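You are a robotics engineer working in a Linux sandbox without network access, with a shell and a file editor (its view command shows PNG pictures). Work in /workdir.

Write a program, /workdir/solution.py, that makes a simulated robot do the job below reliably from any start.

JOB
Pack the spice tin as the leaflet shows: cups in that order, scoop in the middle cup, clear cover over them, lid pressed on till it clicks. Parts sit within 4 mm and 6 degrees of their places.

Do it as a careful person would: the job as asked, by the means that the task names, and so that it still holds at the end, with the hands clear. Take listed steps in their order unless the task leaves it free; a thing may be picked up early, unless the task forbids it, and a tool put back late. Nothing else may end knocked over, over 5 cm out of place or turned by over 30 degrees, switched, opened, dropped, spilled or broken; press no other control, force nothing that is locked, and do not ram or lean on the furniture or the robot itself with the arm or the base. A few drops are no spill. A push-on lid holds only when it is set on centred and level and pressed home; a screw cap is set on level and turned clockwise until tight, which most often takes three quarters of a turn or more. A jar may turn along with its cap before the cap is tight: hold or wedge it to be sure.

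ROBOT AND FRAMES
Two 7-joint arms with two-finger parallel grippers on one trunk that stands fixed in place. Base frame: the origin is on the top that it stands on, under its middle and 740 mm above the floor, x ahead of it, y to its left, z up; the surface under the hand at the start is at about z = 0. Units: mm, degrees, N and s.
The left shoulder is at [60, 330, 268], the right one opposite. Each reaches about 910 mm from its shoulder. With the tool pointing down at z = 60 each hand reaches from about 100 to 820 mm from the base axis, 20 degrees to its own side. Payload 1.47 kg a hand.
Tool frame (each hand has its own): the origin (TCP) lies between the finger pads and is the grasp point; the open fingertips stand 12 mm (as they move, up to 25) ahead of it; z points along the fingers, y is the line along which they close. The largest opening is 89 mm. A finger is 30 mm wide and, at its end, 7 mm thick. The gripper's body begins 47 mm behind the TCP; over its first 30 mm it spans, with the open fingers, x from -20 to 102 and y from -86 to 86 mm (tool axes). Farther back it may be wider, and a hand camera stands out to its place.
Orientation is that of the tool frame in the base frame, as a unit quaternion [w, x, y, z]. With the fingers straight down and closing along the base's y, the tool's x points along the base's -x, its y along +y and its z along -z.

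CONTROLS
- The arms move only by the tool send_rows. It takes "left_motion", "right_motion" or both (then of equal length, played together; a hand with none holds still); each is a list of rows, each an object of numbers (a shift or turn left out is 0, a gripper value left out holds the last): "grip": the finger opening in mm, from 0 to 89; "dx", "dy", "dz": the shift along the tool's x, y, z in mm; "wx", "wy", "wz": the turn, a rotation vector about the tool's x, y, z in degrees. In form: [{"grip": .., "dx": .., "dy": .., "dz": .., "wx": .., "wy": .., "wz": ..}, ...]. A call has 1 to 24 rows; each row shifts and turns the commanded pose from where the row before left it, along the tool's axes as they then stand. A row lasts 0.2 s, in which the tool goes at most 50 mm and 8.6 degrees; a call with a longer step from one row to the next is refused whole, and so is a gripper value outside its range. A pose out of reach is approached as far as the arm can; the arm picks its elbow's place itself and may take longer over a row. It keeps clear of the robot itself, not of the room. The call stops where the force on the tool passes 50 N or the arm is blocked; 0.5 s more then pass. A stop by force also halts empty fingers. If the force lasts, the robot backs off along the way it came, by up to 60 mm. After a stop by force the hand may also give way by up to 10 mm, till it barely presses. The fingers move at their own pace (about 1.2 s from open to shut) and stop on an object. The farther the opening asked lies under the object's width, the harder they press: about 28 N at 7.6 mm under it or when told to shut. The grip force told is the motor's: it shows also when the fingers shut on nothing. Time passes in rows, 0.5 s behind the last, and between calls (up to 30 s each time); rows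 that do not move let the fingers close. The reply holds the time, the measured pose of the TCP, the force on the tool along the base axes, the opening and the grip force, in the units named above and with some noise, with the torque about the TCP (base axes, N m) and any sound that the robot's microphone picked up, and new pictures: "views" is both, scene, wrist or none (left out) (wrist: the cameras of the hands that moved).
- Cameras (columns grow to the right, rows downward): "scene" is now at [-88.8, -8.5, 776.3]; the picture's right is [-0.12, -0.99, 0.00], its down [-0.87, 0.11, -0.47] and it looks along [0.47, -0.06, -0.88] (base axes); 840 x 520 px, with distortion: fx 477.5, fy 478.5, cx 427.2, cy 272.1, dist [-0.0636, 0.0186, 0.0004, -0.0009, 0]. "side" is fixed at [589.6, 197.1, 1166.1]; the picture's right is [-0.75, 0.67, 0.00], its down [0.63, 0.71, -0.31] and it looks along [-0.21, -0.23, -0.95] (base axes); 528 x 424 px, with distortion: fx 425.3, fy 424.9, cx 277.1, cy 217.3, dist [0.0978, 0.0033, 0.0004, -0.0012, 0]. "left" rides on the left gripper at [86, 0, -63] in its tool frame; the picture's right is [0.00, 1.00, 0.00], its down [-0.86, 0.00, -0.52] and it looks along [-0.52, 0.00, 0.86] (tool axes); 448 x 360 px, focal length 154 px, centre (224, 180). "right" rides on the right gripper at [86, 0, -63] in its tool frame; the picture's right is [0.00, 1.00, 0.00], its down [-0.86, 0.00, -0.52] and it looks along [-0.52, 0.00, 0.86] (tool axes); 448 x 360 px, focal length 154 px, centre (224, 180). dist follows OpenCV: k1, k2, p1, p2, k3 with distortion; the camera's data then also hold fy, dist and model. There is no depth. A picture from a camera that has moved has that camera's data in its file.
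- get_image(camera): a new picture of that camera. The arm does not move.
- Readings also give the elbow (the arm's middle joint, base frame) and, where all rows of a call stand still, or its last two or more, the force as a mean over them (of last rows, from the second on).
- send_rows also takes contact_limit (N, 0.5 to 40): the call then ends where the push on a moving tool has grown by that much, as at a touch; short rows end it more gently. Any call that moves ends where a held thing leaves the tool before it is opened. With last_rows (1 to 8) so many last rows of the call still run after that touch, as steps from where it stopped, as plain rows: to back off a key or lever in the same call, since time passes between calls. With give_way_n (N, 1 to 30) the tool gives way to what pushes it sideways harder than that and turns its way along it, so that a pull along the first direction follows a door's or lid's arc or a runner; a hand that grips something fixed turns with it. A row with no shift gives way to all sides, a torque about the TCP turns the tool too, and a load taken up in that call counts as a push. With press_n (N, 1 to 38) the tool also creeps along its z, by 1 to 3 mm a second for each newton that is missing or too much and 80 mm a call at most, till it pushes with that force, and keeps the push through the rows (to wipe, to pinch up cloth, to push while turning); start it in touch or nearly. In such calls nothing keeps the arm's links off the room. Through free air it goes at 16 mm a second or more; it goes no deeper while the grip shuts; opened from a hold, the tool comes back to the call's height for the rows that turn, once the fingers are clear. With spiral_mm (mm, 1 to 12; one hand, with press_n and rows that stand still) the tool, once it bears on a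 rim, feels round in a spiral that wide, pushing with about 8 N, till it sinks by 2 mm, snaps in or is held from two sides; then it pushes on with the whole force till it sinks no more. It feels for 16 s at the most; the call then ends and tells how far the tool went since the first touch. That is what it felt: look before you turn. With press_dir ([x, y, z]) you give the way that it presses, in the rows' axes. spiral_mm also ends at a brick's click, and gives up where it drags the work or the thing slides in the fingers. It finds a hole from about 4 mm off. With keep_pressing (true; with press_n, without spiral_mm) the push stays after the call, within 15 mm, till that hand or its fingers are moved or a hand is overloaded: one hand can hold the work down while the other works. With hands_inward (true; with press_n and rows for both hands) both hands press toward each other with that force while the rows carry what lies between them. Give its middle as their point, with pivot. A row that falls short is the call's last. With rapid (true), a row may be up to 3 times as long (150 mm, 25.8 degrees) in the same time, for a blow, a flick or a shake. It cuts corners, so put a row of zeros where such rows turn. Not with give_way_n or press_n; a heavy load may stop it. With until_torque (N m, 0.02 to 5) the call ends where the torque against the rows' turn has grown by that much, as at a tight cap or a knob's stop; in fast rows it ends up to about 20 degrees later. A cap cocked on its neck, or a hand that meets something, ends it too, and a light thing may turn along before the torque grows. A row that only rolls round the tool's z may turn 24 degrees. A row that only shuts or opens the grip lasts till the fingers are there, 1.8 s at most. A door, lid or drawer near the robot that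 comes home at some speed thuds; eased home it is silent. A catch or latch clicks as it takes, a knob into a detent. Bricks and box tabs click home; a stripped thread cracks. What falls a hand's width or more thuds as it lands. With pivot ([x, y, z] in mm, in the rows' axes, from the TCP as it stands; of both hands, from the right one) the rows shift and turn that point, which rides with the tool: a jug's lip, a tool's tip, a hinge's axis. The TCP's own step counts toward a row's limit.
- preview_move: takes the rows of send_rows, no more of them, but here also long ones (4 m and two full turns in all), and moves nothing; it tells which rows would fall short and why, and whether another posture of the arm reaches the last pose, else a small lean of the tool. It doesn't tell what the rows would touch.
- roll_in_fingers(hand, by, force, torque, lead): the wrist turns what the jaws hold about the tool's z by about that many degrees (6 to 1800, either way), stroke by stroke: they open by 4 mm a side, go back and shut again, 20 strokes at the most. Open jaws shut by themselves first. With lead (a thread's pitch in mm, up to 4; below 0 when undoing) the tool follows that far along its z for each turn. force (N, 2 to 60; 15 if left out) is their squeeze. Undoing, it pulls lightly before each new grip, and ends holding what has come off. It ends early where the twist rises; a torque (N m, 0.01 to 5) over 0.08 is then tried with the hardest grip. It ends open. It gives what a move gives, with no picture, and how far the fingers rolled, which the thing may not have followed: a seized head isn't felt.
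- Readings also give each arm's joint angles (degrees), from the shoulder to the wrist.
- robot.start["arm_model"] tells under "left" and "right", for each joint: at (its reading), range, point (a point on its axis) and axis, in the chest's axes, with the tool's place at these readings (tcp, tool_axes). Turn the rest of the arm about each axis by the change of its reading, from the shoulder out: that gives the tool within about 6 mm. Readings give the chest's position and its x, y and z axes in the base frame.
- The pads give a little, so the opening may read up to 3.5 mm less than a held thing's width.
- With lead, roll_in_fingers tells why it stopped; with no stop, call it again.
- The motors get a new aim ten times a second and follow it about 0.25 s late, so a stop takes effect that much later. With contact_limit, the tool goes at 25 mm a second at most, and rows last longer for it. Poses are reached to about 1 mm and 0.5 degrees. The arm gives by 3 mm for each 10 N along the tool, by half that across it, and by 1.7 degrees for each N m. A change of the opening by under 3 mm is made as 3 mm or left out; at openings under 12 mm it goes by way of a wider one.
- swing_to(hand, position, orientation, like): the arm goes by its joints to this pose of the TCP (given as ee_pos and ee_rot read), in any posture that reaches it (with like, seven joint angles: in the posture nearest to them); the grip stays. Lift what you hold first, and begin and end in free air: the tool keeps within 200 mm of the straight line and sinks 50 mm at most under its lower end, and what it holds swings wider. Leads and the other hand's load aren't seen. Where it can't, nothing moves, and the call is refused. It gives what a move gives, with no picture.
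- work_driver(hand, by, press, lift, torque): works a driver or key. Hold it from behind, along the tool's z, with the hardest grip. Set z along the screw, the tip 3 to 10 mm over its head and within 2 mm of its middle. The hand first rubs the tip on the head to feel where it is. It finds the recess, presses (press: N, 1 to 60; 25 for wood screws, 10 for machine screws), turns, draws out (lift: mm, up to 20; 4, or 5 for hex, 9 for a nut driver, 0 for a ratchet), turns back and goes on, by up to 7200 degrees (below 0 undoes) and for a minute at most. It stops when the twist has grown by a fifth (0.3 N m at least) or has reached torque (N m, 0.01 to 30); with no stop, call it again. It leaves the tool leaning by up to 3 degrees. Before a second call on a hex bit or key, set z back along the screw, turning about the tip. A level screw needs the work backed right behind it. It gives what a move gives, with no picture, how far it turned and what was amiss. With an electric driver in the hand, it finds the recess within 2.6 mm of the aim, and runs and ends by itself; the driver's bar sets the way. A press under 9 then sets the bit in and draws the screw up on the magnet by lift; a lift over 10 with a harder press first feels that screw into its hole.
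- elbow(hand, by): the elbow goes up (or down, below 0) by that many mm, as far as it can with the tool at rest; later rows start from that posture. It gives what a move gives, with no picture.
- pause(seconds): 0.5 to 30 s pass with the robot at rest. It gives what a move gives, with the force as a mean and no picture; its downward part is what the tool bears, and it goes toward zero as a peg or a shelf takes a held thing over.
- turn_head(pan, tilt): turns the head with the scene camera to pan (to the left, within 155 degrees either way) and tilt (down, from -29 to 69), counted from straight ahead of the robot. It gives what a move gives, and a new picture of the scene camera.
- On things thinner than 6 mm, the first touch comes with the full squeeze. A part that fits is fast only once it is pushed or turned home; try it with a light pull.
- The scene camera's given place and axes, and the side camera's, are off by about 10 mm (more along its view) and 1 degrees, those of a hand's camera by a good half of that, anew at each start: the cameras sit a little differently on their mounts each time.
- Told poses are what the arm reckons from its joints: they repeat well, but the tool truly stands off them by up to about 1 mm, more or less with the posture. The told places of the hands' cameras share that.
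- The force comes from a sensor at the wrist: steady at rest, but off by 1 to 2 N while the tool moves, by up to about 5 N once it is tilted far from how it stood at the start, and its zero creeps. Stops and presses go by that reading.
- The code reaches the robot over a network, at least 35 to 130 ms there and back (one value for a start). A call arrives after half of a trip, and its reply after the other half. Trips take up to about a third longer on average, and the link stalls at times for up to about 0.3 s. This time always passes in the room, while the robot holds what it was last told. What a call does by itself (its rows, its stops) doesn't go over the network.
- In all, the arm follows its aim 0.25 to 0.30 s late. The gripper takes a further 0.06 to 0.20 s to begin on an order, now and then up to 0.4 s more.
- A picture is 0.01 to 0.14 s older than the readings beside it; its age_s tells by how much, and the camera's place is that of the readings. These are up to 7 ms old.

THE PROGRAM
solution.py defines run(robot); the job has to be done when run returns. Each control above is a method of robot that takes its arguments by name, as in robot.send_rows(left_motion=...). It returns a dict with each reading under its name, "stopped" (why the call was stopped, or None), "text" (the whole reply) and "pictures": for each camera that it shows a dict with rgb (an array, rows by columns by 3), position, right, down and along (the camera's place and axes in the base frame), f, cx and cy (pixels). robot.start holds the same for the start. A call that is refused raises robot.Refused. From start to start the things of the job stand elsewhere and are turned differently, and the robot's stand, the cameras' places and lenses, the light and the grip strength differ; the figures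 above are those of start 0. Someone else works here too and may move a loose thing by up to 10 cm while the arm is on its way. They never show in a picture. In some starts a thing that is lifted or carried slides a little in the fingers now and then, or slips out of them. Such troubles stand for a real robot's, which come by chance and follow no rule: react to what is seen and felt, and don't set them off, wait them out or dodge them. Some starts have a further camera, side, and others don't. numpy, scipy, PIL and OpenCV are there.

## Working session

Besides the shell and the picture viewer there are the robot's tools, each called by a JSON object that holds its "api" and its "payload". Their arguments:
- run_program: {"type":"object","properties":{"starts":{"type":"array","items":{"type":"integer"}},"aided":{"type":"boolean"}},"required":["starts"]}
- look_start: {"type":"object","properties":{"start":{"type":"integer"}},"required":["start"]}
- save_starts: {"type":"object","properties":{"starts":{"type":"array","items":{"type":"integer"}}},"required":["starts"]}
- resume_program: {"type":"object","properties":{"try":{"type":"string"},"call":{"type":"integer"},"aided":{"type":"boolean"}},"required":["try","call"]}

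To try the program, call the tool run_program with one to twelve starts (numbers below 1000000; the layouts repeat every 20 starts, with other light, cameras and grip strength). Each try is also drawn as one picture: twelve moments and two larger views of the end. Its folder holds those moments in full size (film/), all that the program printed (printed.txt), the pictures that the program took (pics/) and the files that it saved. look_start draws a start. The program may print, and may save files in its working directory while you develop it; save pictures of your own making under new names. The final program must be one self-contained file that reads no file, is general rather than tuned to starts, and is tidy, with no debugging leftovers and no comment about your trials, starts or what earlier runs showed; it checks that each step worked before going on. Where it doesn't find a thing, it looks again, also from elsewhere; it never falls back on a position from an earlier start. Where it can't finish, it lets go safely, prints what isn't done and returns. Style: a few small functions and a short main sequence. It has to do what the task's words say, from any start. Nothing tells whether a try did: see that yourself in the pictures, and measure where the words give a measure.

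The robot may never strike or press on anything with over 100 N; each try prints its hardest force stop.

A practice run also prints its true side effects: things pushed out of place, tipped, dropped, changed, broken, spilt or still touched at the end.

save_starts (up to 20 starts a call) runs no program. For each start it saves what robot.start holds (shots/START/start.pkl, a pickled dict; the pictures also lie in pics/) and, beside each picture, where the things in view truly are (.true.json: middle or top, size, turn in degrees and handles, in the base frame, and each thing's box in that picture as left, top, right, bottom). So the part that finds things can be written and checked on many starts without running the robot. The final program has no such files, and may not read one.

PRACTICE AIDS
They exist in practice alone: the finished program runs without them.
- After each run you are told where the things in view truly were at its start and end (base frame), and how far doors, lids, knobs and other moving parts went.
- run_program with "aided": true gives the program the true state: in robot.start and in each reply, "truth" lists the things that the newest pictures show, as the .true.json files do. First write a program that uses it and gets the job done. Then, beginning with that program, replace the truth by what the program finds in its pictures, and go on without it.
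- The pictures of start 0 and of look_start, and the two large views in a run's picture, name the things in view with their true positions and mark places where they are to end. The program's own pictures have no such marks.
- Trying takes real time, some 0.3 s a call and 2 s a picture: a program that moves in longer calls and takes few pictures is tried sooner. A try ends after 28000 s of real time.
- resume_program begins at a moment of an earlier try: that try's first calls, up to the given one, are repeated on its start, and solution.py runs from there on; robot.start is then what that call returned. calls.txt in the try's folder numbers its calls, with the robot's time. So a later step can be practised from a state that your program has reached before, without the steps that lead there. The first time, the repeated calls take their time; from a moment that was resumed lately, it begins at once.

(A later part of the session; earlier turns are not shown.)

```bash
cd /workdir; cat dev/old/p_head.py; cat dev/p_arm.py; cat dev/p_plan.py
```

```text
"""Pack the spice tin as its leaflet shows."""
from collections import namedtuple

import cv2
import numpy as np
from scipy.ndimage import map_coordinates
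from scipy.optimize import least_squares
from scipy.spatial.transform import Rotation

# A pose is (x, y, z, yaw, lean): yaw is the heading of the hand's camera side, counted on
# past 180 degrees so that it tells which way the wrist is wound; lean dips the camera side.

Part = namedtuple("Part", "radius height width depth carry")  # width and depth are those of the grip
RING = {"lentil": -60, "fennel": -120, "cumin": 180, "urad": 120, "mustard": 60, "chilli": 0}
CUPS = (*RING, "turmeric")
CUP = Part(28.0, 40.0, 55.6, 8.0, 58.0)
PARTS = {**{name: CUP for name in CUPS},
         "scoop": Part(19.0, 11.0, 20.0, 5.0, 58.0),
         "cover": Part(85.5, 16.0, 17.0, 11.0, 58.0),
         "lid": Part(92.5, 47.0, 27.0, 16.0, 72.0),
         "tin": Part(88.5, 48.0, None, None, None)}
RING_RADIUS = 57.5
TIN_FLOOR = 4.0
SPICE_LEVEL = 26.0


class Trouble(Exception):
    """A step did not work out."""


def heading(angle):
    return np.array([np.cos(np.radians(angle)), np.sin(np.radians(angle))])


def bearing(vector):
    return np.degrees(np.arctan2(vector[1], vector[0]))


def wrap(angle):
    return (angle + 180) % 360 - 180


def tool_axes(pose):
    return Rotation.from_euler("ZYX", [pose[3], pose[4], 180], degrees=True).as_matrix()


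def fingertip(width):
    """How far the fingertips stand ahead of the TCP at this opening."""
    return np.sqrt(55.0 ** 2 - (width / 2 - 8.9) ** 2) - 30.0


def at_height(pose, z):
    return np.array([pose[0], pose[1], z, pose[3], pose[4]])


def between(start, end, step, turn):
    """Evenly spaced poses after start, up to end."""
    change = np.asarray(end) - start
    count = max(1, int(np.ceil(max(np.linalg.norm(change[:3]) / step, np.linalg.norm(change[3:]) / turn))))
    return [start + change * (k + 1) / count for k in range(count)]


class Arm:
    """One arm, with the pose that it was last told to take."""

    def __init__(self, robot, side):
        self.robot, self.side = robot, side
        self.sign = 1 if side == "left" else -1
        self.base = np.array(robot.start["arm_model"][side]["point"][0][:2])
        self.mount = None
        self.parked = False
        self.take(robot.start, resync=True)

    def take(self, reply, resync=False):
        self.reply = reply
        self.width = reply[self.side + "_width"]
        self.position = np.array(reply[self.side + "_ee_pos"])
        self.axes = Rotation.from_quat(np.roll(reply[self.side + "_ee_rot"], -1)).as_matrix()
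        if resync:
            wound = bearing(self.position[:2] - self.base) + self.sign * reply[self.side + "_joint angles"][6]
            yaw, lean, _ = Rotation.from_matrix(self.axes).as_euler("ZYX", degrees=True)
            self.pose = np.array([*self.position, wound + wrap(yaw - wound), lean])
            self.told = self.position, self.axes

    def send(self, rows, **options):
        self.take(self.robot.send_rows(**{self.side + "_motion": rows}, **options))
        return self.reply

    def rows(self, poses):
        rows, (position, axes) = [], self.told
        for pose in poses:
            shift = axes.T @ (pose[:3] - position)
            turn = Rotation.from_matrix(axes.T @ tool_axes(pose)).as_rotvec(degrees=True)
            rows.append(dict(zip(("dx", "dy", "dz", "wx", "wy", "wz"), map(float, (*shift, *turn)))))
            position, axes = pose[:3], tool_axes(pose)
        return rows

    def poses(self, way, step, turn):
        return [p for a, b in zip([self.pose, *way], way) for p in between(a, b, step, turn)]

    def can_follow(self, way):
        rows = self.rows(self.poses(way, 1000, 90))
        try:
            return "short" not in self.robot.preview_move(**{self.side + "_motion": rows})["text"]
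        except self.robot.Refused:
            return False

    def follow(self, way, step=40, grip=None, **options):
        """Go through these poses; tells whether the hand got to the last one."""
        self.parked = False
        poses = self.poses(way, step, 7.5)
        while poses:
            batch, poses = poses[:23], poses[23:]
            rows = self.rows(batch) + ([] if poses else [{}])
            if grip is not None:
                rows[0]["grip"] = float(grip)
            stopped = self.send(rows, **options)["stopped"]
            self.pose, self.told = batch[-1], (batch[-1][:3], tool_axes(batch[-1]))
            miss = np.linalg.norm(self.position - self.pose[:3])
            twist = np.degrees(Rotation.from_matrix(self.axes.T @ self.told[1]).magnitude())
            note("follow", self.side, np.round(self.pose, 1), "miss", np.round(self.position - self.pose[:3], 1), round(twist, 2), stopped or "")
            if stopped or miss > 4 or twist > 3:
                self.settle()
                return False
            if not poses:
                self.told = self.position, self.axes
        return True

    def settle(self):
        self.take(self.send([{}, {}]), resync=True)

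    def go(self, *way, **options):
        if not self.follow(way, **options):
            raise Trouble(f"the {self.side} hand did not get through")

    def rise(self, z, **options):
        if self.pose[2] < z - 1:
            self.go(at_height(self.pose, z), **options)

    def grip(self, width):
        self.send([{"grip": float(width)}])

    def swing(self, pose):
        """Go by the joints, into the plain posture with the elbow up."""
        like = [-self.sign * float(bearing(pose[:2] - self.base)), 0, 0, 110, 0, 110, self.sign * float(pose[3] - bearing(pose[:2] - self.base))]
        orientation = np.roll(Rotation.from_matrix(tool_axes(pose)).as_quat(), 1)
        try:
            self.robot.swing_to(hand=self.side, position=pose[:3].tolist(), orientation=orientation.tolist(), like=like)
        except self.robot.Refused as refusal:
            raise Trouble(f"the {self.side} arm cannot swing: {refusal}")
        self.settle()

    def wrist_distance(self, pose):
        """How far the wrist is from the arm's own column."""
        return np.linalg.norm((pose[:3] - 269 * tool_axes(pose)[:, 2])[:2] - self.base)

    def winding(self, pose):
        return pose[3] - bearing(pose[:2] - self.base)


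def hand_balls(width):
    """Balls (x, y, z, radius in the tool frame) that together fill the hand."""
    half, tip = width / 2, fingertip(width)
    balls = [(x, s * (half + out), z, r) for s in (-1, 1) for x in (-11, 0, 11)
             for out, z, r in ((3.5, tip - 4, 4), (4, tip - 14, 5), (7, tip - 28, 8), (14, tip - 48, 13), (26, -64, 17))]
    balls += [(x, y, -62, 15) for x in (30, 60, 87) for y in (-10, 10)]
    return np.array(balls + [(0, 0, z, 55) for z in (-105, -150, -200, -260)], float)


def clearance(world, poses, width, handled=(), load=None):
    """The least gap between the hand, with its load, and the leaflet, wall and loose things."""
    balls = hand_balls(width)
    if load:
        part = PARTS[load]
        bottom = fingertip(part.width) - part.depth + part.height
        balls = np.vstack([balls, [(*(part.radius - 4) * heading(a), bottom - 4, 4) for a in range(0, 360, 20)]])
    points = np.vstack([pose[:3] + balls[:, :3] @ tool_axes(pose).T for pose in poses])
    radii = np.tile(balls[:, 3], len(poses))
    middle, facing = world.leaflet[:2], world.leaflet[2]
    behind, aside = (points[:, :2] - middle) @ heading(facing), (points[:, :2] - middle) @ heading(facing + 90)
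    gaps = [np.maximum.reduce([np.abs(aside) - 210, 0.89 * (0.5 * points[:, 2] - behind), points[:, 2] - 265]),
            205 - behind]
    for name, spot in world.spots.items():
        if name not in handled and name != load and name not in world.packed:
            gaps.append(np.maximum(np.linalg.norm(points[:, :2] - spot[:2], axis=1) - PARTS[name].radius,
                                   points[:, 2] - PARTS[name].height))
    return (np.min(gaps, axis=0) - radii).min()


def routes(world, arm, start, end, width, load=None):
    """Ways from start to end that keep off the leaflet and the arm's own column, shortest first."""
    corners = [np.array([x, y]) for x in range(160, 480, 60) for y in range(-660, 661, 60)]
    corners.sort(key=lambda c: np.linalg.norm(c - start[:2]) + np.linalg.norm(c - end[:2]))
    lean_height = 8 if start[4] != end[4] else 0
    column = min(200, arm.wrist_distance(start) - 3, arm.wrist_distance(end) - 3)
    gap = min(25, *(clearance(world, [p], width, PARTS, load) - 2 for p in (start, end)))
    for corner in [None, *corners[:90]]:
        way = [end]
        if corner is not None:
            before, after = np.linalg.norm(corner - start[:2]), np.linalg.norm(corner - end[:2])
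            via = start + (end - start) * before / (before + after + 1e-6)
            via[:2] = corner
            way = [via, end]
        poses = [p for a, b in zip([start, *way], way) for p in between(a, b, 25, 15)]
        if min(map(arm.wrist_distance, poses)) >= column and clearance(world, poses, width, PARTS, load) >= gap:
            yield way


def travel(world, arm, end, load=None, **options):
    """Bring the hand to a pose above the things on the table."""
    for _, way in zip(range(4), routes(world, arm, arm.pose, end, max(arm.width, options.get("grip") or 0), load)):
        if arm.can_follow(way):
            return arm.go(*way, step=30 if load else 45, **options)
    raise Trouble(f"the {arm.side} hand finds no way")


def park_pose(arm):
    return np.array([250, arm.sign * 620, 380, arm.sign * 90, 0], float)


def park(world, arm):
    if not arm.parked:
        arm.rise(150)
        try:
            travel(world, arm, park_pose(arm))
        except Trouble:
            arm.follow([at_height(arm.pose, 380)])
            arm.swing(park_pose(arm))
        arm.parked = True


def call_up(world, arm):
    """Make room for this arm."""
    for other in world.arms:
        if other is not arm:
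            park(world, other)
```

```bash
cd /workdir; cat dev/p_task.py; cat dev/p_debug.py; cat dev/old/p_aided.py
```

```text
def place_of(world, name):
    """Where the middle of a part belongs."""
    offset = RING_RADIUS * heading(RING[name] + world.turn) if name in RING else 0
    return world.spots["tin"][:2] + offset


def windings(arm, point, yaws):
    """These headings as the wrist can take them at that point."""
    out = bearing(point[:2] - arm.base)
    return [out + wrap(yaw - out) for yaw in yaws if abs(wrap(yaw - out)) <= 160]


def grasp_pose(name, spot, yaw, lean=0.0):
    part = PARTS[name]
    depth = part.depth + (4 if lean and part is CUP else -3 if lean else 0)
    top = np.array([spot[0], spot[1], part.height])
    return np.array([*(top - tool_axes([0, 0, 0, yaw, lean])[:, 2] * (fingertip(part.width) - depth)), yaw, lean])


def opening(name, lean=0.0):
    return PARTS[name].width + (36 if name == "scoop" and lean else 16)


def carry_level(name, pose):
    return pose[2] + PARTS[name].carry


def look_level(name, pose):
    return max(pose[2] + 40, 85)


def place_yaws(world, name):
    """Headings at which the fingers fit into the tin, the better ones first."""
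    if name in RING:
        return [RING[name] + world.turn + 180, RING[name] + world.turn]
    if name == "scoop":
        return [world.turn + 90, world.turn - 90]
    return None


def upright_grasps(world, arm, name):
    """Pairs of a grasp and the pose over the tin that goes with it, the best first."""
    spot, place = world.spots[name], place_of(world, name)
    wanted = place_yaws(world, name)
    options = []
    for yaw in windings(arm, spot, [spot[2], spot[2] + 180] if name == "scoop" else range(0, 360, 15)):
        grasp = grasp_pose(name, spot, yaw)
        gap = clearance(world, [grasp], opening(name), [name])
        if name == "scoop":
            ends = [(0, end) for end in windings(arm, place, [yaw + world.turn - 90 - spot[2]])]
        elif wanted:
            ends = [(rank, end) for rank, one in enumerate(wanted) for end in windings(arm, place, [one])]
        else:
            ends = [(0, end) for end in windings(arm, place, range(0, 360, 15))]
        for rank, end in ends:
            over = np.array([*place, carry_level(name, grasp), end, 0])
            strain = sum(max(0, abs(arm.winding(p)) - 120) for p in (grasp, over))
            if gap > 3 and 165 < arm.wrist_distance(grasp) < 700 and 165 < arm.wrist_distance(over) < 700:
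                cost = 100 * rank + 2 * strain + 0.3 * abs(end - yaw) + 0.1 * abs(yaw - arm.pose[3]) + 10 * max(0, 25 - gap)
                options.append((cost, grasp, over))
    return [option[1:] for option in sorted(options, key=lambda option: option[0])]


def free_spot(world, arm, name):
    """A bare patch of table near the tin that this arm reaches upright."""
    here, tin = world.spots[name][:2], world.spots["tin"][:2]
    others = [(spot[:2], PARTS[n].radius) for n, spot in world.spots.items() if n != name and n not in world.packed]
    best = []
    for point in (np.array([x, y], float) for x in range(140, 480, 10) for y in range(-700, 701, 10)):
        gap = min(np.linalg.norm(point - centre) - radius for centre, radius in others) - PARTS[name].radius
        gap = min(gap, (world.leaflet[:2] - point) @ heading(world.leaflet[2]) - PARTS[name].radius - 20)
        if (gap > 12 and all(np.linalg.norm(point - a.base) > 200 for a in world.arms)
                and np.linalg.norm(point - arm.base) < 560 and np.linalg.norm(point - tin) < 340):
            best.append((np.linalg.norm(point - here) + 6 * max(0, 45 - gap), *point))
    if not best:
        raise Trouble(f"there is no room to set the {name} down")
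    return np.array(min(best)[1:])


def leaning_grasps(world, arm, name):
    """Pairs of a grasp with the fingers pointing back at the column and a pose over a free spot."""
    spot, free = world.spots[name], free_spot(world, arm, name)
    out, options = bearing(spot[:2] - arm.base), []
    for lean in (18, 24):
        for turn in (0, -15, 15, -30, 30):
            grasp = grasp_pose(name, spot, out + turn, lean)
            end = grasp_pose(name, free, bearing(free - arm.base) + turn, lean)
            gap = min(clearance(world, [p], opening(name, lean), [name]) for p in (grasp, end))
            if gap > 2:
                options.append((lean + abs(turn) / 2 + 3 * max(0, 12 - gap), grasp, at_height(end, carry_level(name, end))))
    return [option[1:] for option in sorted(options, key=lambda option: option[0])]


def first_in_reach(world, arm, name, options):
    for grasp, over in options[:6]:
        hover, lifted = at_height(grasp, look_level(name, grasp) + 25), at_height(grasp, carry_level(name, grasp))
        there = next(routes(world, arm, arm.pose, hover, opening(name)), None)
        onward = next(routes(world, arm, lifted, over, PARTS[name].width, name), None)
        if there and onward and arm.can_follow([*there, grasp, lifted, *onward, at_height(over, grasp[2])]):
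            return grasp, over
    return None


def plan(world, name):
    """Choose the arm, the grasp and the pose to carry the part to."""
    arms = sorted(world.arms, key=lambda arm: np.linalg.norm(world.spots[name][:2] - arm.base))
    for arm, grasps in ((arms[0], upright_grasps), (arms[1], upright_grasps), (arms[0], leaning_grasps)):
        options = grasps(world, arm, name)
        if options and not (arm is arms[1] and np.linalg.norm(world.spots[name][:2] - arms[0].base) < 200):
            call_up(world, arm)
            choice = first_in_reach(world, arm, name, options)
            if choice:
                return (arm, *choice)
    raise Trouble(f"no hand reaches the {name}")


def holds(arm, name):
    return arm.width > PARTS[name].width - 5


def pick(world, arm, name, grasp):
    yaw, lean = grasp[3:]
    travel(world, arm, at_height(grasp, look_level(name, grasp) + 25), grip=opening(name, lean))
    for _ in range(3):
        before = world.spots[name].copy()
        spot = sight(world, arm, name)
        if np.linalg.norm(spot[:2] - before[:2]) > 25:
            raise Trouble(f"the {name} has been moved")
        if name == "scoop" and not lean:
            yaw += wrap(2 * (spot[2] - yaw)) / 2
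        grasp = grasp_pose(name, spot, yaw, lean)
        hover = at_height(grasp, look_level(name, grasp) - 15)
        if np.abs(hover - arm.pose).max() < 2:
            break
        arm.go(hover, step=20)
    arm.go(grasp, step=5, contact_limit=5)
    arm.grip(max(0, PARTS[name].width - 12))
    note("gripped", name, arm.width)
    if not holds(arm, name):
        raise Trouble(f"the fingers missed the {name}")
    arm.rise(carry_level(name, grasp), step=15)
    return grasp


def let_go(arm, wider):
    arm.grip(arm.width + wider)
    arm.rise(max(arm.pose[2] + 25, 110), step=10)


def lower(arm, z, force=2.5):
    """Go down gently, at most to this height; tells whether something was touched."""
    return not arm.follow([at_height(arm.pose, z)], step=2, contact_limit=force)


def align(world, arm, name):
    """Bring the held part over its place; gives the height of its foot, counted from the TCP."""
    for _ in range(3):
        offset, turned = held_offset(world, arm, name)
        turn = wrap(world.turn - 90 - turned) if name == "scoop" else 0
        shift = place_of(world, name) - arm.position[:2] - offset[:2]
        note("align", name, np.round(offset, 1), np.round(shift, 1), turn, "tilt", world.robot.T[NAMES[name]]["tilt"], arm.width)
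        arm.go(np.array([*(arm.position[:2] + shift), arm.pose[2], arm.pose[3] + turn, 0]), step=20)
        if np.linalg.norm(shift) < 3:
            break
    return offset[2] - PARTS[name].height


def put_cup(world, arm, name):
    foot = align(world, arm, name)
    lowest = TIN_FLOOR + CUP.height + 2 + fingertip(CUP.width) if world.packed else TIN_FLOOR - foot - 3
    arm.go(at_height(arm.pose, lowest + 6), step=5, contact_limit=4)
    note("touched", lower(arm, lowest), arm.position[2] + foot)
    world.look(arm.side, "low " + name)
    let_go(arm, 7)


def put_flat(world, arm, name, level):
    foot = align(world, arm, name)
    arm.go(at_height(arm.pose, level - foot + 6), step=4, contact_limit=4)
    note("touched", lower(arm, level - foot - 4), arm.position[2] + foot)
    let_go(arm, 3.2 if name == "scoop" else 10)


def put_lid(world, arm, name):
    foot = align(world, arm, name)
    note("touched", lower(arm, 30 - foot, 3), arm.position[2] + foot)
    for force in (24, 34):
        reply = arm.send([{}] * 12, press_n=force, give_way_n=2)
        note("press", force, arm.position[2] + foot, reply[arm.side + "_ft_force"], arm.width, reply.get("heard"))
        if reply.get("heard"):
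            break
    for _ in range(6):
        push = arm.reply[arm.side + "_ft_force"][2]
        if push < 3:
            break
        arm.send([{"dz": -0.45 * push}, {}, {}])
        note("back", arm.position, arm.reply[arm.side + "_ft_force"])
    arm.grip(44)
    arm.settle()
    arm.rise(150, step=10)


def beside(world, arm, name, over):
    options = [np.array([*(over[:2] + 165 * heading(over[3] + s)), *over[2:]]) for s in (90, -90)]
    options = [p for p in options if clearance(world, [p], arm.width, PARTS, name) > 15 and arm.wrist_distance(p) > 180]
    if options:
        travel(world, arm, min(options, key=lambda p: np.linalg.norm(p[:2] - arm.pose[:2])), name)
        world.look(arm.side, "beside " + name)


def pack(world, name):
    for _ in range(5):
        try:
            arm, grasp, over = plan(world, name)
            note("PLAN", name, arm.side, np.round(grasp), np.round(over))
            grasp = pick(world, arm, name, grasp)
            if name in ("cover", "lid", "scoop"):
                world.look(arm.side, "lifted " + name)
            if name in ("cover", "lid") and not grasp[4]:
                beside(world, arm, name, over)
            travel(world, arm, over, name)
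            if grasp[4]:
                arm.go(at_height(over, grasp[2] + 6), step=5, contact_limit=4)
                note("touched", lower(arm, grasp[2] - 4))
                let_go(arm, 14)
                sight(world, arm, name)
                continue
            if name in CUPS:
                put_cup(world, arm, name)
            elif name == "lid":
                put_lid(world, arm, name)
            else:
                put_flat(world, arm, name, TIN_FLOOR + (SPICE_LEVEL if name == "scoop" else CUP.height))
            world.packed.append(name)
            tin = world.spots["tin"][:2]
            travel(world, arm, np.array([*(tin - 30 * heading(arm.pose[3])), 150 if name == "lid" else 125, arm.pose[3], 0]), grip=88)
            world.look(arm.side, "check " + name)
            t = world.robot.T[NAMES[name]]
            note("RESULT", name, np.round(world.spots[name][:2] - place_of(world, name), 1), t["foot_top_z"], t["yaw"], t["tilt"], np.round(tin))
            return
        except Trouble as trouble:
            note("TROUBLE", name, trouble)
            for arm in world.arms:
                if not arm.parked:
                    world.look(arm.side, "trouble " + name)
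                    note("  state", arm.position, arm.width, world.robot.T[NAMES[name]])
                    arm.grip(opening(name))
                    arm.rise(150)
                    world.look(arm.side, "trouble " + name)
                    world.look("scene", "trouble " + name)
                    note("  state", world.robot.T[NAMES[name]])
    raise Trouble(f"the {name} is not packed")


def run(robot):
    world = World(robot)
    try:
        survey(world)
        for name in (*CUPS, "scoop", "cover", "lid"):
            pack(world, name)
    except Trouble as trouble:
        print("Not finished:", trouble)
    for arm in world.arms:
        park(world, arm)


import pickle as _pickle, time as _time, traceback as _tb
_run = run
np.set_printoptions(suppress=True)
_clock = [0.0, 0]


_lines = []


def note(*a):
    _lines.append(" ".join(map(str, ("%6.1f #%d" % tuple(_clock), *a))))


class _Spy:
    def __init__(self, robot):
        self._r, self.start, self.Refused, self.tag, self.T, self.log, self.last = robot, robot.start, robot.Refused, "", {}, [], robot.start
        self._see(robot.start, "start")

    def _see(self, rep, what):
        if "t" in rep:
            _clock[0] = rep["t"]; self.last = rep
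        truth = rep.get("truth") or []
        for t in truth:
            old = self.T.get(t["name"])
            if old and old["foot_top_z"][0] < 3 and t["foot_top_z"][0] < 3 and np.hypot(*(np.subtract(old["centre"], t["centre"])[:2])) > 3:
                note("TRUTH moved", t["name"], old["centre"], t["centre"], old["yaw"], t["yaw"])
            self.T[t["name"]] = t
        extra = {k: v for k, v in rep.items() if k not in self.start and k not in ("truth", "taken") and "joints allow" not in k and "mean force" not in k and "stopped in" not in k}
        if extra and what != "preview_move":
            note("EXTRA", what, extra)
        for cam, pic in (rep.get("pictures") or {}).items():
            self.log.append(dict(tag=self.tag, cam=cam, pic=pic, call=_clock[1], truth={t["name"]: t for t in truth},
                                 state={k: v for k, v in self.last.items() if k not in ("pictures", "truth", "text", "arm_model")}))

    def __getattr__(self, name):
        def call(**k):
            _clock[1] += 1
            rep = getattr(self._r, name)(**k)
            if name == "preview_move" and "short" in rep["text"]:
                note("preview:", rep["text"][:200])
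            self._see(rep, name)
            return rep
        return call


def run(robot):
    spy = _Spy(robot)
    try:
        _run(spy)
    except Exception:
        print(_tb.format_exc())
    for e in spy.log:
        e["pic"] = {k: v for k, v in e["pic"].items() if k != "rgb"} | {"png": cv2.imencode(".png", e["pic"]["rgb"])[1].tobytes()}
    _pickle.dump(spy.log, open("log.pkl", "wb"))
    open("notes.txt", "w").write("\n".join(_lines) + "\n")
    print("END cpu %.1f" % _time.process_time())
NAMES = {"lentil": "red lentil cup", "fennel": "fennel seed cup", "cumin": "cumin seed cup", "urad": "urad dal cup", "mustard": "mustard seed cup",
         "chilli": "chilli powder cup", "turmeric": "turmeric cup", "scoop": "brass spice scoop", "cover": "clear inner cover", "lid": "spice tin lid", "tin": "round spice tin"}


class World:
    def __init__(self, robot):
        self.robot = robot
        self.arms = [Arm(robot, "left"), Arm(robot, "right")]
        self.spots, self.packed, self.leaflet, self.turn = {}, [], None, 0.0

    def look(self, camera, tag=""):
        self.robot.tag = tag
        self.robot.get_image(camera=camera)
        T = self.robot.T
        for n, full in NAMES.items():
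            if full in T:
                self.spots[n] = np.array([*T[full]["centre"][:2], T[full]["yaw"]])
        l = T["leaflet"]
        self.leaflet = np.array([*(np.array(l["centre"][:2]) - 96 * heading(l["yaw"] + 90)), l["yaw"] + 90])


def survey(world):
    for arm in world.arms:
        arm.follow([at_height(arm.pose, 380)], grip=88)
    for arm in world.arms:
        arm.swing(park_pose(arm))
        arm.parked = True
    for cam in ("scene", "left", "right"):
        world.look(cam, "survey")
    for arm in world.arms:
        call_up(world, arm)
        tin = world.spots["tin"][:2]
        out = bearing(tin - arm.base)
        for wind, z in ((-60, 250), (-80, 125), (0, 170), (80, 125)):
            yaw = out + arm.sign * wind
            travel(world, arm, np.array([*(tin - 30 * heading(yaw)), z, yaw, 0]))
            world.look(arm.side, "calib")


def sight(world, arm, name):
    world.look(arm.side, "sight " + name)
    return world.spots[name]


def held_offset(world, arm, name):
    world.look(arm.side, "held " + name)
    t = world.robot.T[NAMES[name]]
    return np.array([*(np.array(t["centre"][:2]) - arm.position[:2]), t["foot_top_z"][1] - arm.position[2]]), t["yaw"]
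```

```bash
cd /workdir; cat dev/common.py dev/logs.py dev/data.py dev/vis.py; cat dev/v0.py; cat dev/s3.py dev/s5.py
```

```text
import json,pickle,glob,numpy as np,cv2
def truth(s):
    T={}
    for f in glob.glob(f'/workdir/shots/{s}/pics/*.true.json'):
        for t in json.load(open(f))['things']: T[t['name']]=t
    return T
def start(s): return pickle.load(open(f'/workdir/shots/{s}/start.pkl','rb'))
import pickle,glob,cv2,numpy as np,sys
def load(run):
    f=glob.glob(f'/workdir/runs/{run}*/log.pkl')[0] if not run.endswith('.pkl') else run
    L=pickle.load(open(f,'rb'))
    for e in L: e['pic']['rgb']=cv2.imdecode(np.frombuffer(e['pic'].pop('png'),np.uint8),1)
    return L
def mont(ims,cols,out,sc=1,labels=None):
    ims=[cv2.resize(np.ascontiguousarray(i),None,fx=sc,fy=sc,interpolation=cv2.INTER_CUBIC if sc>=1 else cv2.INTER_AREA) for i in ims]
    if labels:
        for i,l in zip(ims,labels): cv2.putText(i,l,(3,14),0,0.45,(0,255,255),1)
    H=max(i.shape[0] for i in ims);W=max(i.shape[1] for i in ims)
    ims=[cv2.copyMakeBorder(i,0,H-i.shape[0],0,W-i.shape[1],0) for i in ims]
    while len(ims)%cols: ims.append(ims[0]*0)
    cv2.imwrite(out,np.vstack([np.hstack(ims[i:i+cols]) for i in range(0,len(ims),cols)]))
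if __name__=='__main__':
    # logs.py run scale cols call,call,...|tagprefix
    L=load(sys.argv[1])
    if len(sys.argv)==2: print([(e['call'],e['tag'],e['cam'][0]) for e in L]); sys.exit()
    sel=sys.argv[4].split(',')
    E=[e for e in L if str(e['call']) in sel or any(not s.isdigit() and e['tag'].startswith(s) for s in sel)]
    mont([e['pic']['rgb'][::-1,::-1,::-1] if e['cam']!='scene' else e['pic']['rgb'][:,:,::-1] for e in E],int(sys.argv[3]),'/workdir/view/a.png',float(sys.argv[2]),['%d %s'%(e['call'],e['tag']) for e in E])
"""logged pictures with fitted mounts"""
from v0 import *
import pickle,os,glob
def mounts(L):
    M={}
    for cam in('left','right'):
        E=[e for e in L if e['tag']=='calib' and e['cam']==cam]
        if not E: continue
        t=np.array(E[0]['truth'][NAMES['tin']]['centre'][:2]); views=[View(e['pic']) for e in E]
        x=np.r_[np.zeros(7),t]
        for reach in (25,8,3,2):
            uv=[trace(v.place(x[:7]),[*x[7:9],48],88.5,reach,'red') for v in views]
            def res(x):
                r=[np.linalg.norm(v.place(x[:7]).onplane(p,48)[:,:2]-x[7:9],axis=1)-88.5 for v,p in zip(views,uv)]
                r=np.concatenate(r); s=reach/8
                return np.r_[np.sign(r)*s*np.sqrt(np.log1p((r/s)**2)),x[:3]/8,x[3:6]/.6,x[6]*100]
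            x=least_squares(res,x).x
        M[cam]=x[:7]
    return M
def runs(pat='012_start*'):
    for d in sorted(glob.glob('/workdir/runs/'+pat)):
        if not os.path.exists(d+'/log.pkl'): continue
        L=load(os.path.basename(d)+'/log.pkl' if 0 else d+'/log.pkl')
        f=d+'/mounts.pkl'
        if not os.path.exists(f): pickle.dump(mounts(L),open(f,'wb'))
        M=pickle.load(open(f,'rb')); T={}
        for e in L:
            T.update(e['truth']); e['T']={k:T[v] for k,v in NAMES.items() if v in T}; e['T']['leaflet']=T.get('leaflet')
            e['mount']=M.get(e['cam'],np.zeros(7)); e['run']=os.path.basename(d)
        yield os.path.basename(d),L
import sys; sys.path.insert(0,'/workdir/dev')
import data as _d
from data import runs,load,mont,NAMES
exec(open('/workdir/dev/p_head.py').read()+open('/workdir/dev/p_see.py').read())
np.set_printoptions(suppress=True,precision=2,linewidth=170)
def tspot(t,name): 
    return np.array([*(t['centre'][:2]-(9*heading(t['yaw']) if name=='scoop' else 0*heading(0))),t['centre'][2]-PARTS[name].height/2,t['yaw'] if name=='scoop' else 0.])
def view(e): return View(e['pic'],e['mount'][:6])
import numpy as np, cv2, sys
from scipy.ndimage import map_coordinates, gaussian_filter1d
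from scipy.optimize import least_squares
from scipy.spatial.transform import Rotation
sys.path.insert(0,'/workdir/dev')
from logs import load, mont
np.set_printoptions(suppress=True,precision=2,linewidth=170)
NAMES = {"lentil": "red lentil cup", "fennel": "fennel seed cup", "cumin": "cumin seed cup", "urad": "urad dal cup", "mustard": "mustard seed cup",
         "chilli": "chilli powder cup", "turmeric": "turmeric cup", "scoop": "brass spice scoop", "cover": "clear inner cover", "lid": "spice tin lid", "tin": "round spice tin"}
class View:
    def __init__(s,pic,mount=np.zeros(7)):
        s.pic=pic; s.tone=np.log(pic['rgb'].astype(np.float32)+6); s.place(mount)
    def place(s,m):
        A=np.array([s.pic[k] for k in('right','down','along')]).T
        s.position=s.pic['position']+A@m[:3]; s.axes=A@Rotation.from_rotvec(m[3:6],degrees=True).as_matrix()
        s.f=np.array([s.pic['f'],s.pic.get('fy',s.pic['f'])])*(1+m[6]/100); s.c=np.array([s.pic['cx'],s.pic['cy']]); return s
    def pixels(s,P):
        q=(P-s.position)@s.axes; xy=q[...,:2]/np.maximum(q[...,2:],1e-3)
        if 'dist' in s.pic:
            r2=np.minimum((xy**2).sum(-1,keepdims=True),4); xy=xy*(1+s.pic['dist'][0]*r2+s.pic['dist'][1]*r2**2)
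        return xy*s.f+s.c
    def sample(s,P):
        uv=s.pixels(P).astype(np.float32)
        return cv2.remap(s.tone,uv[...,0],uv[...,1],cv2.INTER_LINEAR,borderValue=[np.nan]*3)
    def onplane(s,uv,z):
        d=np.c_[(uv-s.c)/s.f,np.ones(len(uv))]@s.axes.T
        return s.position+d*((z-s.position[2])/d[:,2])[:,None]
def polar(v,c,R,reach,n=90,step=.25):
    a=np.linspace(0,2*np.pi,n,endpoint=False); D=np.c_[np.cos(a),np.sin(a),0*a]
    off=np.arange(-reach,reach+1e-6,step); P=np.asarray(c,float)+(R+off)[None,:,None]*D[:,None,:]
    return P,v.sample(P)
def trace(v,c,R,reach,kind,sig=1.0):
    P,S=polar(v,c,R,reach+3); k=sig/.25
    if kind=='red': F=-gaussian_filter1d(S[...,0]-S[...,1],k,axis=1,order=1)
    elif kind=='ridge': F=-gaussian_filter1d(S.mean(-1),k,axis=1,order=2)
    elif kind=='step': F=-gaussian_filter1d(S[...,0],k,axis=1,order=1)
    F=F[:,12:-12];P=P[:,12:-12]
    ok=np.isfinite(F).all(1); i=np.nan_to_num(F).argmax(1)
    ok&=(i>0)&(i<F.shape[1]-1)
    return v.pixels(P[np.arange(len(i)),i][ok])
def calibrate(views,tin,kind,R,freef=False,freeR=False):
    x=np.r_[np.zeros(7),tin,0]
    for reach,kd in((25,'red'),(8,'red'),(3,kind),(2,kind)):
        uv=[trace(v.place(x[:7]),[*x[7:9],48],R+x[9],reach,kd) for v in views]
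        def res(x):
            r=[np.linalg.norm(v.place(x[:7]).onplane(p,48)[:,:2]-x[7:9],axis=1)-R-x[9] for v,p in zip(views,uv)]
            return np.r_[np.concatenate(r),x[:3]/30,x[3:6]/3,x[6]*(0.01 if freef else 100),x[9]*(0.01 if freeR else 100)]
        o=least_squares(res,x,loss='soft_l1' if reach>3 else 'cauchy',f_scale=reach/8); x=o.x
    return x,np.median(np.abs(o.fun[:-8]))
if __name__=='__main__':
  for s in range(20,30):
    L=load('012_start%d'%s)
    for cam in('left','right'):
        E=[e for e in L if e['tag']=='calib' and e['cam']==cam]
        if not E: continue
        t=np.array(E[0]['truth'][NAMES['tin']]['centre'][:2])
        for kind,R,ff,fr in(('red',88.5,0,0),('ridge',88,0,1),('step',88.5,1,1)):
            x,m=calibrate([View(e['pic']) for e in E],t+[6,-8],kind,R,ff,fr)
            print(s,cam[0],'%5s'%kind,x[:7],'tin err',x[7:9]-t,'dR %.2f mad %.2f'%(x[9],m))
from vis import *
import collections,time
D=collections.defaultdict(list); t0=time.time(); n=0
for r,L in runs():
    for e in L:
        w=e['tag'].split()
        if len(w)<2 or w[0] not in('sight','held','low','check'): continue
        v=view(e)
        for name in (w[1],'tin')+(('cover',) if e['tag']=='held lid' else ()):
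            if name=='tin' and (w[0]=='sight' or w[1]=='lid'): continue
            s=tspot(e['T'][name],name); kind='cup' if name in CUPS else name
            a,sc=refine(v,LOOKS[name],s+[.7,-.7,0,0]); b,sc2=refine(v,LOOKS[name],a,6)
            yaw=Rotation.from_quat(np.roll(e['state'][e['cam']+'_ee_rot'],-1)).as_euler('ZYX',degrees=True)[0]
            loc=lambda d:[d[:2]@heading(yaw),d[:2]@heading(yaw+90),d[2],d[3]]
            D[kind,w[0],w[1] if name!=w[1] and w[1] not in CUPS else ''].append([*loc(a-s),sc,*loc(b-s)[:3],shade_score(v,LOOKS[name].patches,a[None])[0]]); n+=1
print(n,time.time()-t0)
for k in sorted(D):
    a=np.array(D[k]); print(k,len(a),'\n   mean',a.mean(0),'sd',a.std(0),'min score %.2f shade %.2f'%(a[:,4].min(),a[:,8].min()))
from vis import *
import collections,time
G=collections.defaultdict(list);B=collections.defaultdict(list);t0=time.time();n=0
for r,L in runs('0[01][782]_*'):
    E=[e for e in L if e['tag']=='survey']; T=E[-1]['T']; miss=[]
    for name in PARTS:
        res=[]
        for e in E:
            v=e.setdefault('v',None) or view(e); e['v']=v
            s,sc=glimpse(v,name); n+=1; d=np.linalg.norm((s-tspot(T[name],name))[:2])
            (G if d<45 else B)[name,e['cam']=='scene'].append((sc,d)); res.append((sc,d,e['cam'],s))
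        b=max(res,key=lambda r:r[0])
        if b[1]>30 or b[0]<0.35: miss.append((name,round(b[0],2),round(b[1]),b[2],b[3][:2],[round(r[0],2) for r in res if r[1]<45]))
    l=T['leaflet']; lt=np.array([*(np.array(l['centre'][:2])-96*heading(l['yaw']+90)),0,l['yaw']+90])
    a=find_leaflet([E[0]['v']],np.array([520.,0,0,0]),(120,400,0,15),(6,8,1,3)); C=[view(e) for e in L if e['tag']=='calib']
    b=find_leaflet(C,a,(30,40,0,4),(2,3,1,.8)) if C else a
    print(r,a-lt,b-lt,[(m[0],float(m[1]),*m[2:4],np.array(m[5])) for m in miss])
print((time.time()-t0)/n)
for k in sorted(G):
    g=np.array(G[k]); b=np.array(B[k] or [[0,0]]); print(k,'good',len(g),np.percentile(g[:,0],[0,20,50]),'err',np.percentile(g[:,1],[50,100]),'bad',len(B[k]),np.sort(b[:,0])[::-1][:3])
```

View /workdir/start0/pics/000_scene.png

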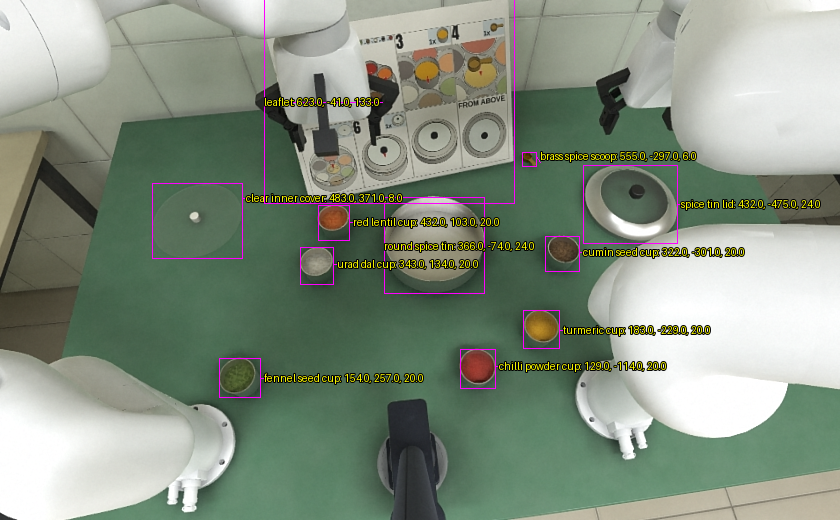

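```bash
cd /workdir; cat runs/012_start23/notes.txt | cut -c1-170 | head -150; ls runs
```

```text
   1.2 #1 follow left [ 408.8  217.   380.  -180.     0.1] miss [ 0.1 -0.2  0.3] 0.0 
   2.8 #2 follow right [453.3 -91.8 380.  180.    0. ] miss [-0.1  0.   0.4] 0.11 
  18.6 #11 follow left [275.4 133.3 273.2 -80.7  -0. ] miss [ 1.6 -0.8  0.3] 0.34 
  20.4 #12 follow left [ 281.    27.5  250.  -117.8    0. ] miss [ 1.1 -1.2  1. ] 0.14 
  21.9 #15 follow left [ 289.2   21.1  125.  -137.8    0. ] miss [-0.   0.8 -0.3] 0.47 
  24.9 #18 follow left [251.   26.4 170.  -57.8   0. ] miss [ 0.2 -0.5  0.2] 0.21 
  28.0 #21 follow left [239.2 -10.3 125.   22.2   0. ] miss [0.2 0.1 0.3] 0.23 
  29.0 #23 follow left [239.2 -10.3 150.   22.2   0. ] miss [ 0.2  0.3 -0.5] 0.36 
  33.2 #25 follow left [250. 620. 380.  90.   0.] miss [-0.9 -0.5  0.6] 0.11 
  38.4 #27 follow right [ 275.5 -131.6  273.2   80.8   -0. ] miss [-0.4  0.5  0.1] 0.37 
  40.2 #28 follow right [281.1 -25.5 250.  118.    0. ] miss [-1.1  0.3 -0.8] 0.31 
  41.6 #31 follow right [289.3 -19.1 125.  138.    0. ] miss [ 0.  -1.1  0.3] 0.29 
  44.7 #34 follow right [251.1 -24.4 170.   58.    0. ] miss [ 0.9 -0.3  0.1] 0.5 
  47.8 #37 follow right [239.2  12.2 125.  -22.    0. ] miss [-0.4  0.2  0.3] 0.57 
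  48.8 #39 follow right [239.2  12.2 150.  -22.    0. ] miss [ 0.4 -0.4 -0.4] 0.26 
  52.8 #41 follow right [ 250. -620.  380.  -90.    0.] miss [-2.3 -0.3 -1. ] 0.16 
  52.8 #42 PLAN lentil left [228. 397.  54. -60.   0.] [296. -49. 112. -60.   0.]
  57.7 #44 follow left [228.  397.  118.7 -60.    0. ] miss [-0.2 -1.  -0.4] 0.25 
  58.9 #46 follow left [228.  397.   78.7 -60.    0. ] miss [ 0.5  0.3 -0.2] 0.27 
  60.7 #48 follow left [228.  397.   53.7 -60.    0. ] miss [ 0.1 -0.4 -0.2] 0.27 
  62.1 #49 gripped lentil 55.6
  63.7 #50 follow left [228.  397.  111.7 -60.    0. ] miss [-0.2 -0.3 -0.2] 0.49 
  67.7 #52 follow left [295.8 -48.8 111.7 -60.    0. ] miss [ 1.9  0.6 -0.5] 0.15 
  67.7 #53 align lentil [  0.4   0.2 -13.2] [-2.2 -0.8] 0 tilt 0 55.6
  68.7 #54 follow left [295.4 -49.  111.7 -60.    0. ] miss [0.2 0.1 0.5] 0.28 
  71.7 #55 follow left [295.4 -49.   60.2 -60.    0. ] miss [-0.2  0.4 -0.2] 0.34 
  72.9 #56 follow left [295.4 -49.   54.2 -60.    0. ] miss [-0.1 -0.5  3.7] 0.36 stopped in row 3 (left hand): the force on the tool changed by as much as was asked; the
  73.9 #57 touched True 4.699999999999996
  77.1 #60 follow left [295.4 -49.6 110.  -60.3   0.2] miss [0.4 0.  0. ] 0.24 
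  78.3 #62 follow left [252.1  27.  125.  -60.3   0. ] miss [-0.4 -0.2  0.3] 0.23 
  78.3 #63 RESULT lentil [ 0.2 -1.2] [4.0, 44.0] -51.0 0 [267.   1.]
  78.3 #64 PLAN fennel left [394. 238.  54.  60.   0.] [238. -49. 112.  60.   0.]
  82.6 #66 follow left [394.  238.  118.7  60.    0. ] miss [ 0.6  0.3 -1.1] 0.44 
  83.8 #68 follow left [394.  238.   78.7  60.    0. ] miss [ 0.5 -0.4 -0.9] 0.44 
  85.7 #70 follow left [394.  238.   53.7  60.    0. ] miss [-0.7 -0.5  0.4] 0.36 
  87.0 #71 gripped fennel 54.7
  88.6 #72 follow left [394.  238.  111.7  60.    0. ] miss [ 0.1  0.3 -0.4] 0.36 
  91.6 #74 follow left [238.2 -48.8 111.7  60.    0. ] miss [ 0.9 -1.6  1.5] 0.3 
  91.6 #75 align fennel [  0.8   0.4 -14.2] [-1.8  1.2] 0 tilt 0 54.7
  92.6 #76 follow left [237.4 -49.2 111.7  60.    0. ] miss [-0.   0.3  0.1] 0.3 
  95.0 #77 follow left [237.4 -49.2  73.7  60.    0. ] miss [ 0.4  0.2 -0.6] 0.15 
  96.3 #78 follow left [237.4 -49.2  67.7  60.    0. ] miss [0.7 0.3 0.2] 0.15 
  96.3 #78 touched False 13.700000000000003
  99.3 #81 follow left [237.4 -49.2 110.   60.    0. ] miss [-0.4 -0.   0.3] 0.15 
 100.3 #83 follow left [252. -25. 125.  60.   0.] miss [-0.9 -0.2 -0.1] 0.36 
 100.3 #84 RESULT fennel [-0.2 -0.2] [4.0, 44.0] 34.0 0 [267.   1.]
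 100.3 #85 PLAN cumin left [221. 200.  54.   0.   0.] [210.   1. 112.   0.   0.]
 102.8 #87 follow left [221.  200.  118.7   0.    0. ] miss [-0.4  0.2  0.1] 0.36 
 104.1 #89 follow left [221.  200.   78.7   0.    0. ] miss [0.7 0.  0.8] 0.41 
 105.9 #91 follow left [221.  200.   53.7   0.    0. ] miss [-0.2  0.  -0.3] 0.5 
 107.3 #92 gripped cumin 55.6
 108.9 #93 follow left [221.  200.  111.7   0.    0. ] miss [ 0.9  0.  -0.1] 0.49 
 111.1 #95 follow left [209.5   1.  111.7   0.    0. ] miss [-0.9  0.2  0.2] 0.43 
 111.1 #96 align cumin [  0.4  -0.2 -13.9] [0.5 0. ] 0 tilt 0 55.6
 112.1 #97 follow left [209.1   1.2 111.7   0.    0. ] miss [ 0.4 -0.4 -0.1] 0.54 
 114.5 #98 follow left [209.1   1.2  73.7   0.    0. ] miss [-0.3  0.5 -0.2] 0.43 
 115.8 #99 follow left [209.1   1.2  67.7   0.    0. ] miss [ 0.4 -0.7  0. ] 0.34 
 115.8 #99 touched False 13.799999999999997
 118.8 #102 follow left [209.1   1.2 110.    0.    0. ] miss [-0.4  0.9 -0.1] 0.26 
 119.8 #104 follow left [237.   1. 125.   0.   0.] miss [ 0.2 -0.3  0.1] 0.28 
 119.8 #105 RESULT cumin [ 0.5 -0. ] [4.0, 44.0] 123.0 0 [267.   1.]
 119.8 #106 PLAN urad left [276. 298.  54. -60.   0.] [238.  51. 112. -60.   0.]
 122.6 #108 follow left [276.  298.  118.7 -60.    0. ] miss [0.6 0.  1.1] 0.34 
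 123.8 #110 follow left [276.  298.   78.7 -60.    0. ] miss [0.2 0.  0. ] 0.36 
 125.6 #112 follow left [276.  298.   53.7 -60.    0. ] miss [ 0.  -0.1 -0.2] 0.36 
 127.0 #113 gripped urad 54.5
 128.5 #114 follow left [276.  298.  111.7 -60.    0. ] miss [0.1 0.  0.6] 0.3 
 131.2 #116 follow left [238.2  50.8 111.7 -60.    0. ] miss [-0.8 -0.4 -1.1] 0.28 
 131.2 #117 align urad [  0.5  -0.4 -13.6] [0.2 0.8] 0 tilt 0 54.5
 132.2 #118 follow left [237.8  51.2 111.7 -60.    0. ] miss [0.6 0.4 0.5] 0.28 
 134.6 #119 follow left [237.8  51.2  73.7 -60.    0. ] miss [-0.6  0.3  0. ] 0.36 
 135.9 #120 follow left [237.8  51.2  67.7 -60.    0. ] miss [ 0.1 -0.4 -0.3] 0.28 
 135.9 #120 touched False 13.800000000000011
 138.7 #123 follow left [237.8  51.2 110.  -60.    0. ] miss [-0.1 -0.5  0.3] 0.28 
 139.7 #125 follow left [252.  27. 125. -60.   0.] miss [ 0.  -0.2 -0.1] 0.28 
 139.7 #126 RESULT urad [-0.2 -0.8] [4.0, 44.0] 17.0 0 [267.   1.]
 139.7 #127 PLAN mustard left [ 465.    1.   54. -120.    0.] [ 296.   51.  112. -120.    0.]
 142.3 #129 follow left [ 465.     1.   118.7 -120.     0. ] miss [0.2 0.3 0.8] 0.48 
 143.5 #131 follow left [ 465.     1.    78.7 -120.     0. ] miss [ 0.   0.8 -1. ] 0.46 
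 145.3 #133 follow left [ 465.     1.    53.7 -120.     0. ] miss [-0.3 -1.   0.4] 0.23 
 146.7 #134 gripped mustard 55.6
 148.2 #135 follow left [ 465.     1.   111.7 -120.     0. ] miss [0.2 0.  0.7] 0.32 
 150.2 #137 follow left [ 295.8   50.8  111.7 -120.     0. ] miss [-0.4  0.2 -0.8] 0.11 
 150.2 #138 align mustard [  0.7   1.  -13.9] [-0.2 -1.2] 0 tilt 0 55.6
 151.3 #139 follow left [ 295.    49.8  111.7 -120.     0. ] miss [ 0.4  0.  -0.1] 0.11 
 153.6 #140 follow left [ 295.    49.8   73.7 -120.     0. ] miss [ 0.1 -0.2 -0.3] 0.11 
 155.0 #141 follow left [ 295.    49.8   67.7 -120.     0. ] miss [-0.1 -0.1 -0.4] 0.32 
 155.0 #141 touched False 13.399999999999991
 157.8 #144 follow left [ 295.    49.8  110.  -120.     0. ] miss [0.1 0.6 1. ] 0.47 
 158.8 #146 follow left [ 282.   27.  125. -120.    0.] miss [-0.8 -0.6 -0.8] 0.11 
 158.8 #147 RESULT mustard [ 0.2 -0.8] [4.0, 44.0] 49.0 0 [267.   1.]
 158.8 #148 PLAN chilli left [ 477.  330.   54. -120.    0.] [ 324.    1.  112. -180.    0.]
 161.5 #150 follow left [ 477.   330.   118.7 -120.     0. ] miss [0.  0.9 0.8] 0.11 
 162.8 #152 follow left [ 477.   330.    78.7 -120.     0. ] miss [ 0.3 -0.4  0.4] 0.11 
 164.6 #154 follow left [ 477.   330.    53.7 -120.     0. ] miss [ 0.  -0.2 -0.4] 0.11 
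 166.0 #155 gripped chilli 55.6
 167.5 #156 follow left [ 477.   330.   111.7 -120.     0. ] miss [-0.3  0.2  0.5] 0.11 
 171.0 #158 follow left [ 324.5    1.   111.7 -180.     0. ] miss [ 0.  -0.8  1.5] 0.49 
 171.0 #159 align chilli [  0.5  -0.2 -13.2] [-0.5  1. ] 0 tilt 0 55.6
 172.0 #160 follow left [ 324.     1.2  111.7 -180.     0. ] miss [ 0.6  0.9 -0.2] 0.41 
 174.3 #161 follow left [ 324.     1.2   73.7 -180.     0. ] miss [ 0.5 -0.2 -0.7] 0.34 
 175.7 #162 follow left [ 324.     1.2   67.7 -180.     0. ] miss [-0.6  0.2  0. ] 0.34 
 175.7 #162 touched False 14.5
 178.7 #165 follow left [ 324.     1.2  110.  -180.     0. ] miss [-0.2 -0.2 -0.3] 0.47 
 179.7 #167 follow left [ 297.    1.  125. -180.    0.] miss [0.3 0.1 0.3] 0.43 
 179.7 #168 RESULT chilli [-0.5  0. ] [4.0, 44.0] -122.0 0 [267.   1.]
 179.7 #169 PLAN turmeric left [ 437.  104.   54. -150.    0.] [ 267.    1.  112. -150.    0.]
 181.5 #171 follow left [ 437.   104.   118.7 -150.     0. ] miss [ 0.2 -0.2 -1.2] 0.36 
 182.7 #173 follow left [ 437.   104.    78.7 -150.     0. ] miss [ 0.  -0.7  1. ] 0.33 
 184.6 #175 follow left [ 437.   104.    53.7 -150.     0. ] miss [ 0.   0.9 -0.2] 0.31 
 186.0 #176 gripped turmeric 55.2
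 187.5 #177 follow left [ 437.   104.   111.7 -150.     0. ] miss [-0.4 -0.5 -0.5] 0.2 
 189.8 #179 follow left [ 267.     1.   111.7 -150.     0. ] miss [-0.2 -0.3 -0.3] 0.26 
 189.8 #180 align turmeric [  0.2  -0.7 -13.4] [0. 1.] 0 tilt 0 55.2
 190.8 #181 follow left [ 266.8    1.7  111.7 -150.     0. ] miss [0.2 0.4 0.2] 0.17 
 193.2 #182 follow left [ 266.8    1.7   73.7 -150.     0. ] miss [ 0.5  0.  -0.5] 0.58 
 194.5 #183 follow left [ 266.8    1.7   67.7 -150.     0. ] miss [0.1 0.2 0.1] 0.2 
 194.5 #183 touched False 14.399999999999991
 197.3 #186 follow left [ 266.8    1.7  110.  -150.     0. ] miss [ 0.1 -0.5  0.1] 0.2 
 198.3 #188 follow left [ 293.   16.  125. -150.    0.] miss [-0.4  0.4  0.1] 0.17 
 198.3 #189 RESULT turmeric [0. 0.] [4.0, 44.0] 28.0 0 [267.   1.]
 199.3 #190 follow left [ 293.   16.  150. -150.    0.] miss [ 0.2 -0.2 -0.5] 0.21 
 204.7 #192 follow left [263.  437.  310.3  17.3   0. ] miss [ 2.8 -0.3  1.3] 0.58 
 207.4 #193 follow left [250. 620. 380.  90.   0.] miss [4.6 0.  2.4] 0.54 
 209.4 #195 follow left [254.7 619.7 380.   89.5   0.1] miss [0.  0.  0.3] 0.08 
 212.5 #198 PLAN scoop right [ 133. -117.   31.  -62.    0.] [267.   1.  89.  90.   0.]
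 216.4 #200 follow right [ 133. -117.  110.  -62.    0.] miss [ 0.8 -1.3 -1.7] 0.37 
 218.2 #202 follow right [ 133. -117.   70.  -62.    0.] miss [-0.3  1.2  0.4] 0.4 
 220.6 #204 follow right [ 133. -117.   31.  -62.    0.] miss [ 0.6  0.2 -0.2] 0.37 
 222.0 #205 gripped scoop 19.6
 223.5 #206 follow right [ 133. -117.   89.  -62.    0.] miss [-0.3 -0.7 -0.2] 0.41 
 228.6 #209 follow right [267.   1.  89.  90.   0.] miss [ 0.1  0.3 -0.4] 0.16 
 228.6 #210 align scoop [  1.9   0.7 -18.6] [-2. -1.] -12.0 tilt 2 19.2
 229.9 #211 follow right [265.1   0.3  89.   78.    0. ] miss [0.3 0.1 0.3] 0.35 
 231.8 #212 follow right [265.1   0.3  65.6  78.    0. ] miss [-0.3  0.3 -0.1] 0.43 
 233.2 #213 follow right [265.1   0.3  55.6  78.    0. ] miss [ 0.2 -0.   5.8] 0.28 stopped in row 4 (right hand): the force on the tool changed by as much as was asked; 
 234.1 #214 touched True 31.800000000000004
 236.9 #216 follow right [265.4   0.4 110.   78.2   0. ] miss [-0.3 -0.1  0.1] 0.24 
 238.4 #218 follow right [260.9 -28.4 125.   78.2   0. ] miss [-0.3 -0.2 -0.5] 0.16 
 238.4 #219 RESULT scoop [ 0. -1.] [30.0, 41.0] -90.0 0 [267.   1.]
 239.5 #220 follow right [260.9 -28.4 150.   78.2   0. ] miss [ 0.3  0.6 -0.3] 0.0 
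 244.7 #222 follow right [ 252.  -594.7  370.2  -82.8    0. ] miss [-3.4 -0.6  1. ] 0.37 
 245.6 #223 follow right [ 250. -620.  380.  -90.    0.] miss [-3.2  0.   0.9] 0.3 
 245.6 #224 PLAN cover left [450. 519.  30.  60.   0.] [267.   1.  88.  60.   0.]
 248.1 #226 follow left [450. 519. 110.  60.   0.] miss [-0.3 -0.5  0.2] 0.28 
 249.3 #228 follow left [450. 519.  70.  60.   0.] miss [-0.1  0.4  0.2] 0.43 
 252.0 #230 follow left [450. 519.  30.  60.   0.] miss [0.6 0.4 0. ] 0.49 
 253.3 #231 gripped cover 17.6
 254.9 #232 follow left [450. 519.  88.  60.   0.] miss [-0.3 -0.4  0.3] 0.43 
 259.6 #235 follow left [124.1  83.5  88.   60.    0. ] miss [-0.4 -0.6  0.7] 0.23 
002_start1
003_start1
004_start1
005_start1
006_start1
007_start1
008_start1
008_start12
008_start18
008_start3
008_start7
008_start9
009_start1
010_start1
011_start1
012_start20
012_start21
012_start22
012_start23
012_start24
012_start25
012_start26
012_start27
012_start28
012_start29
```

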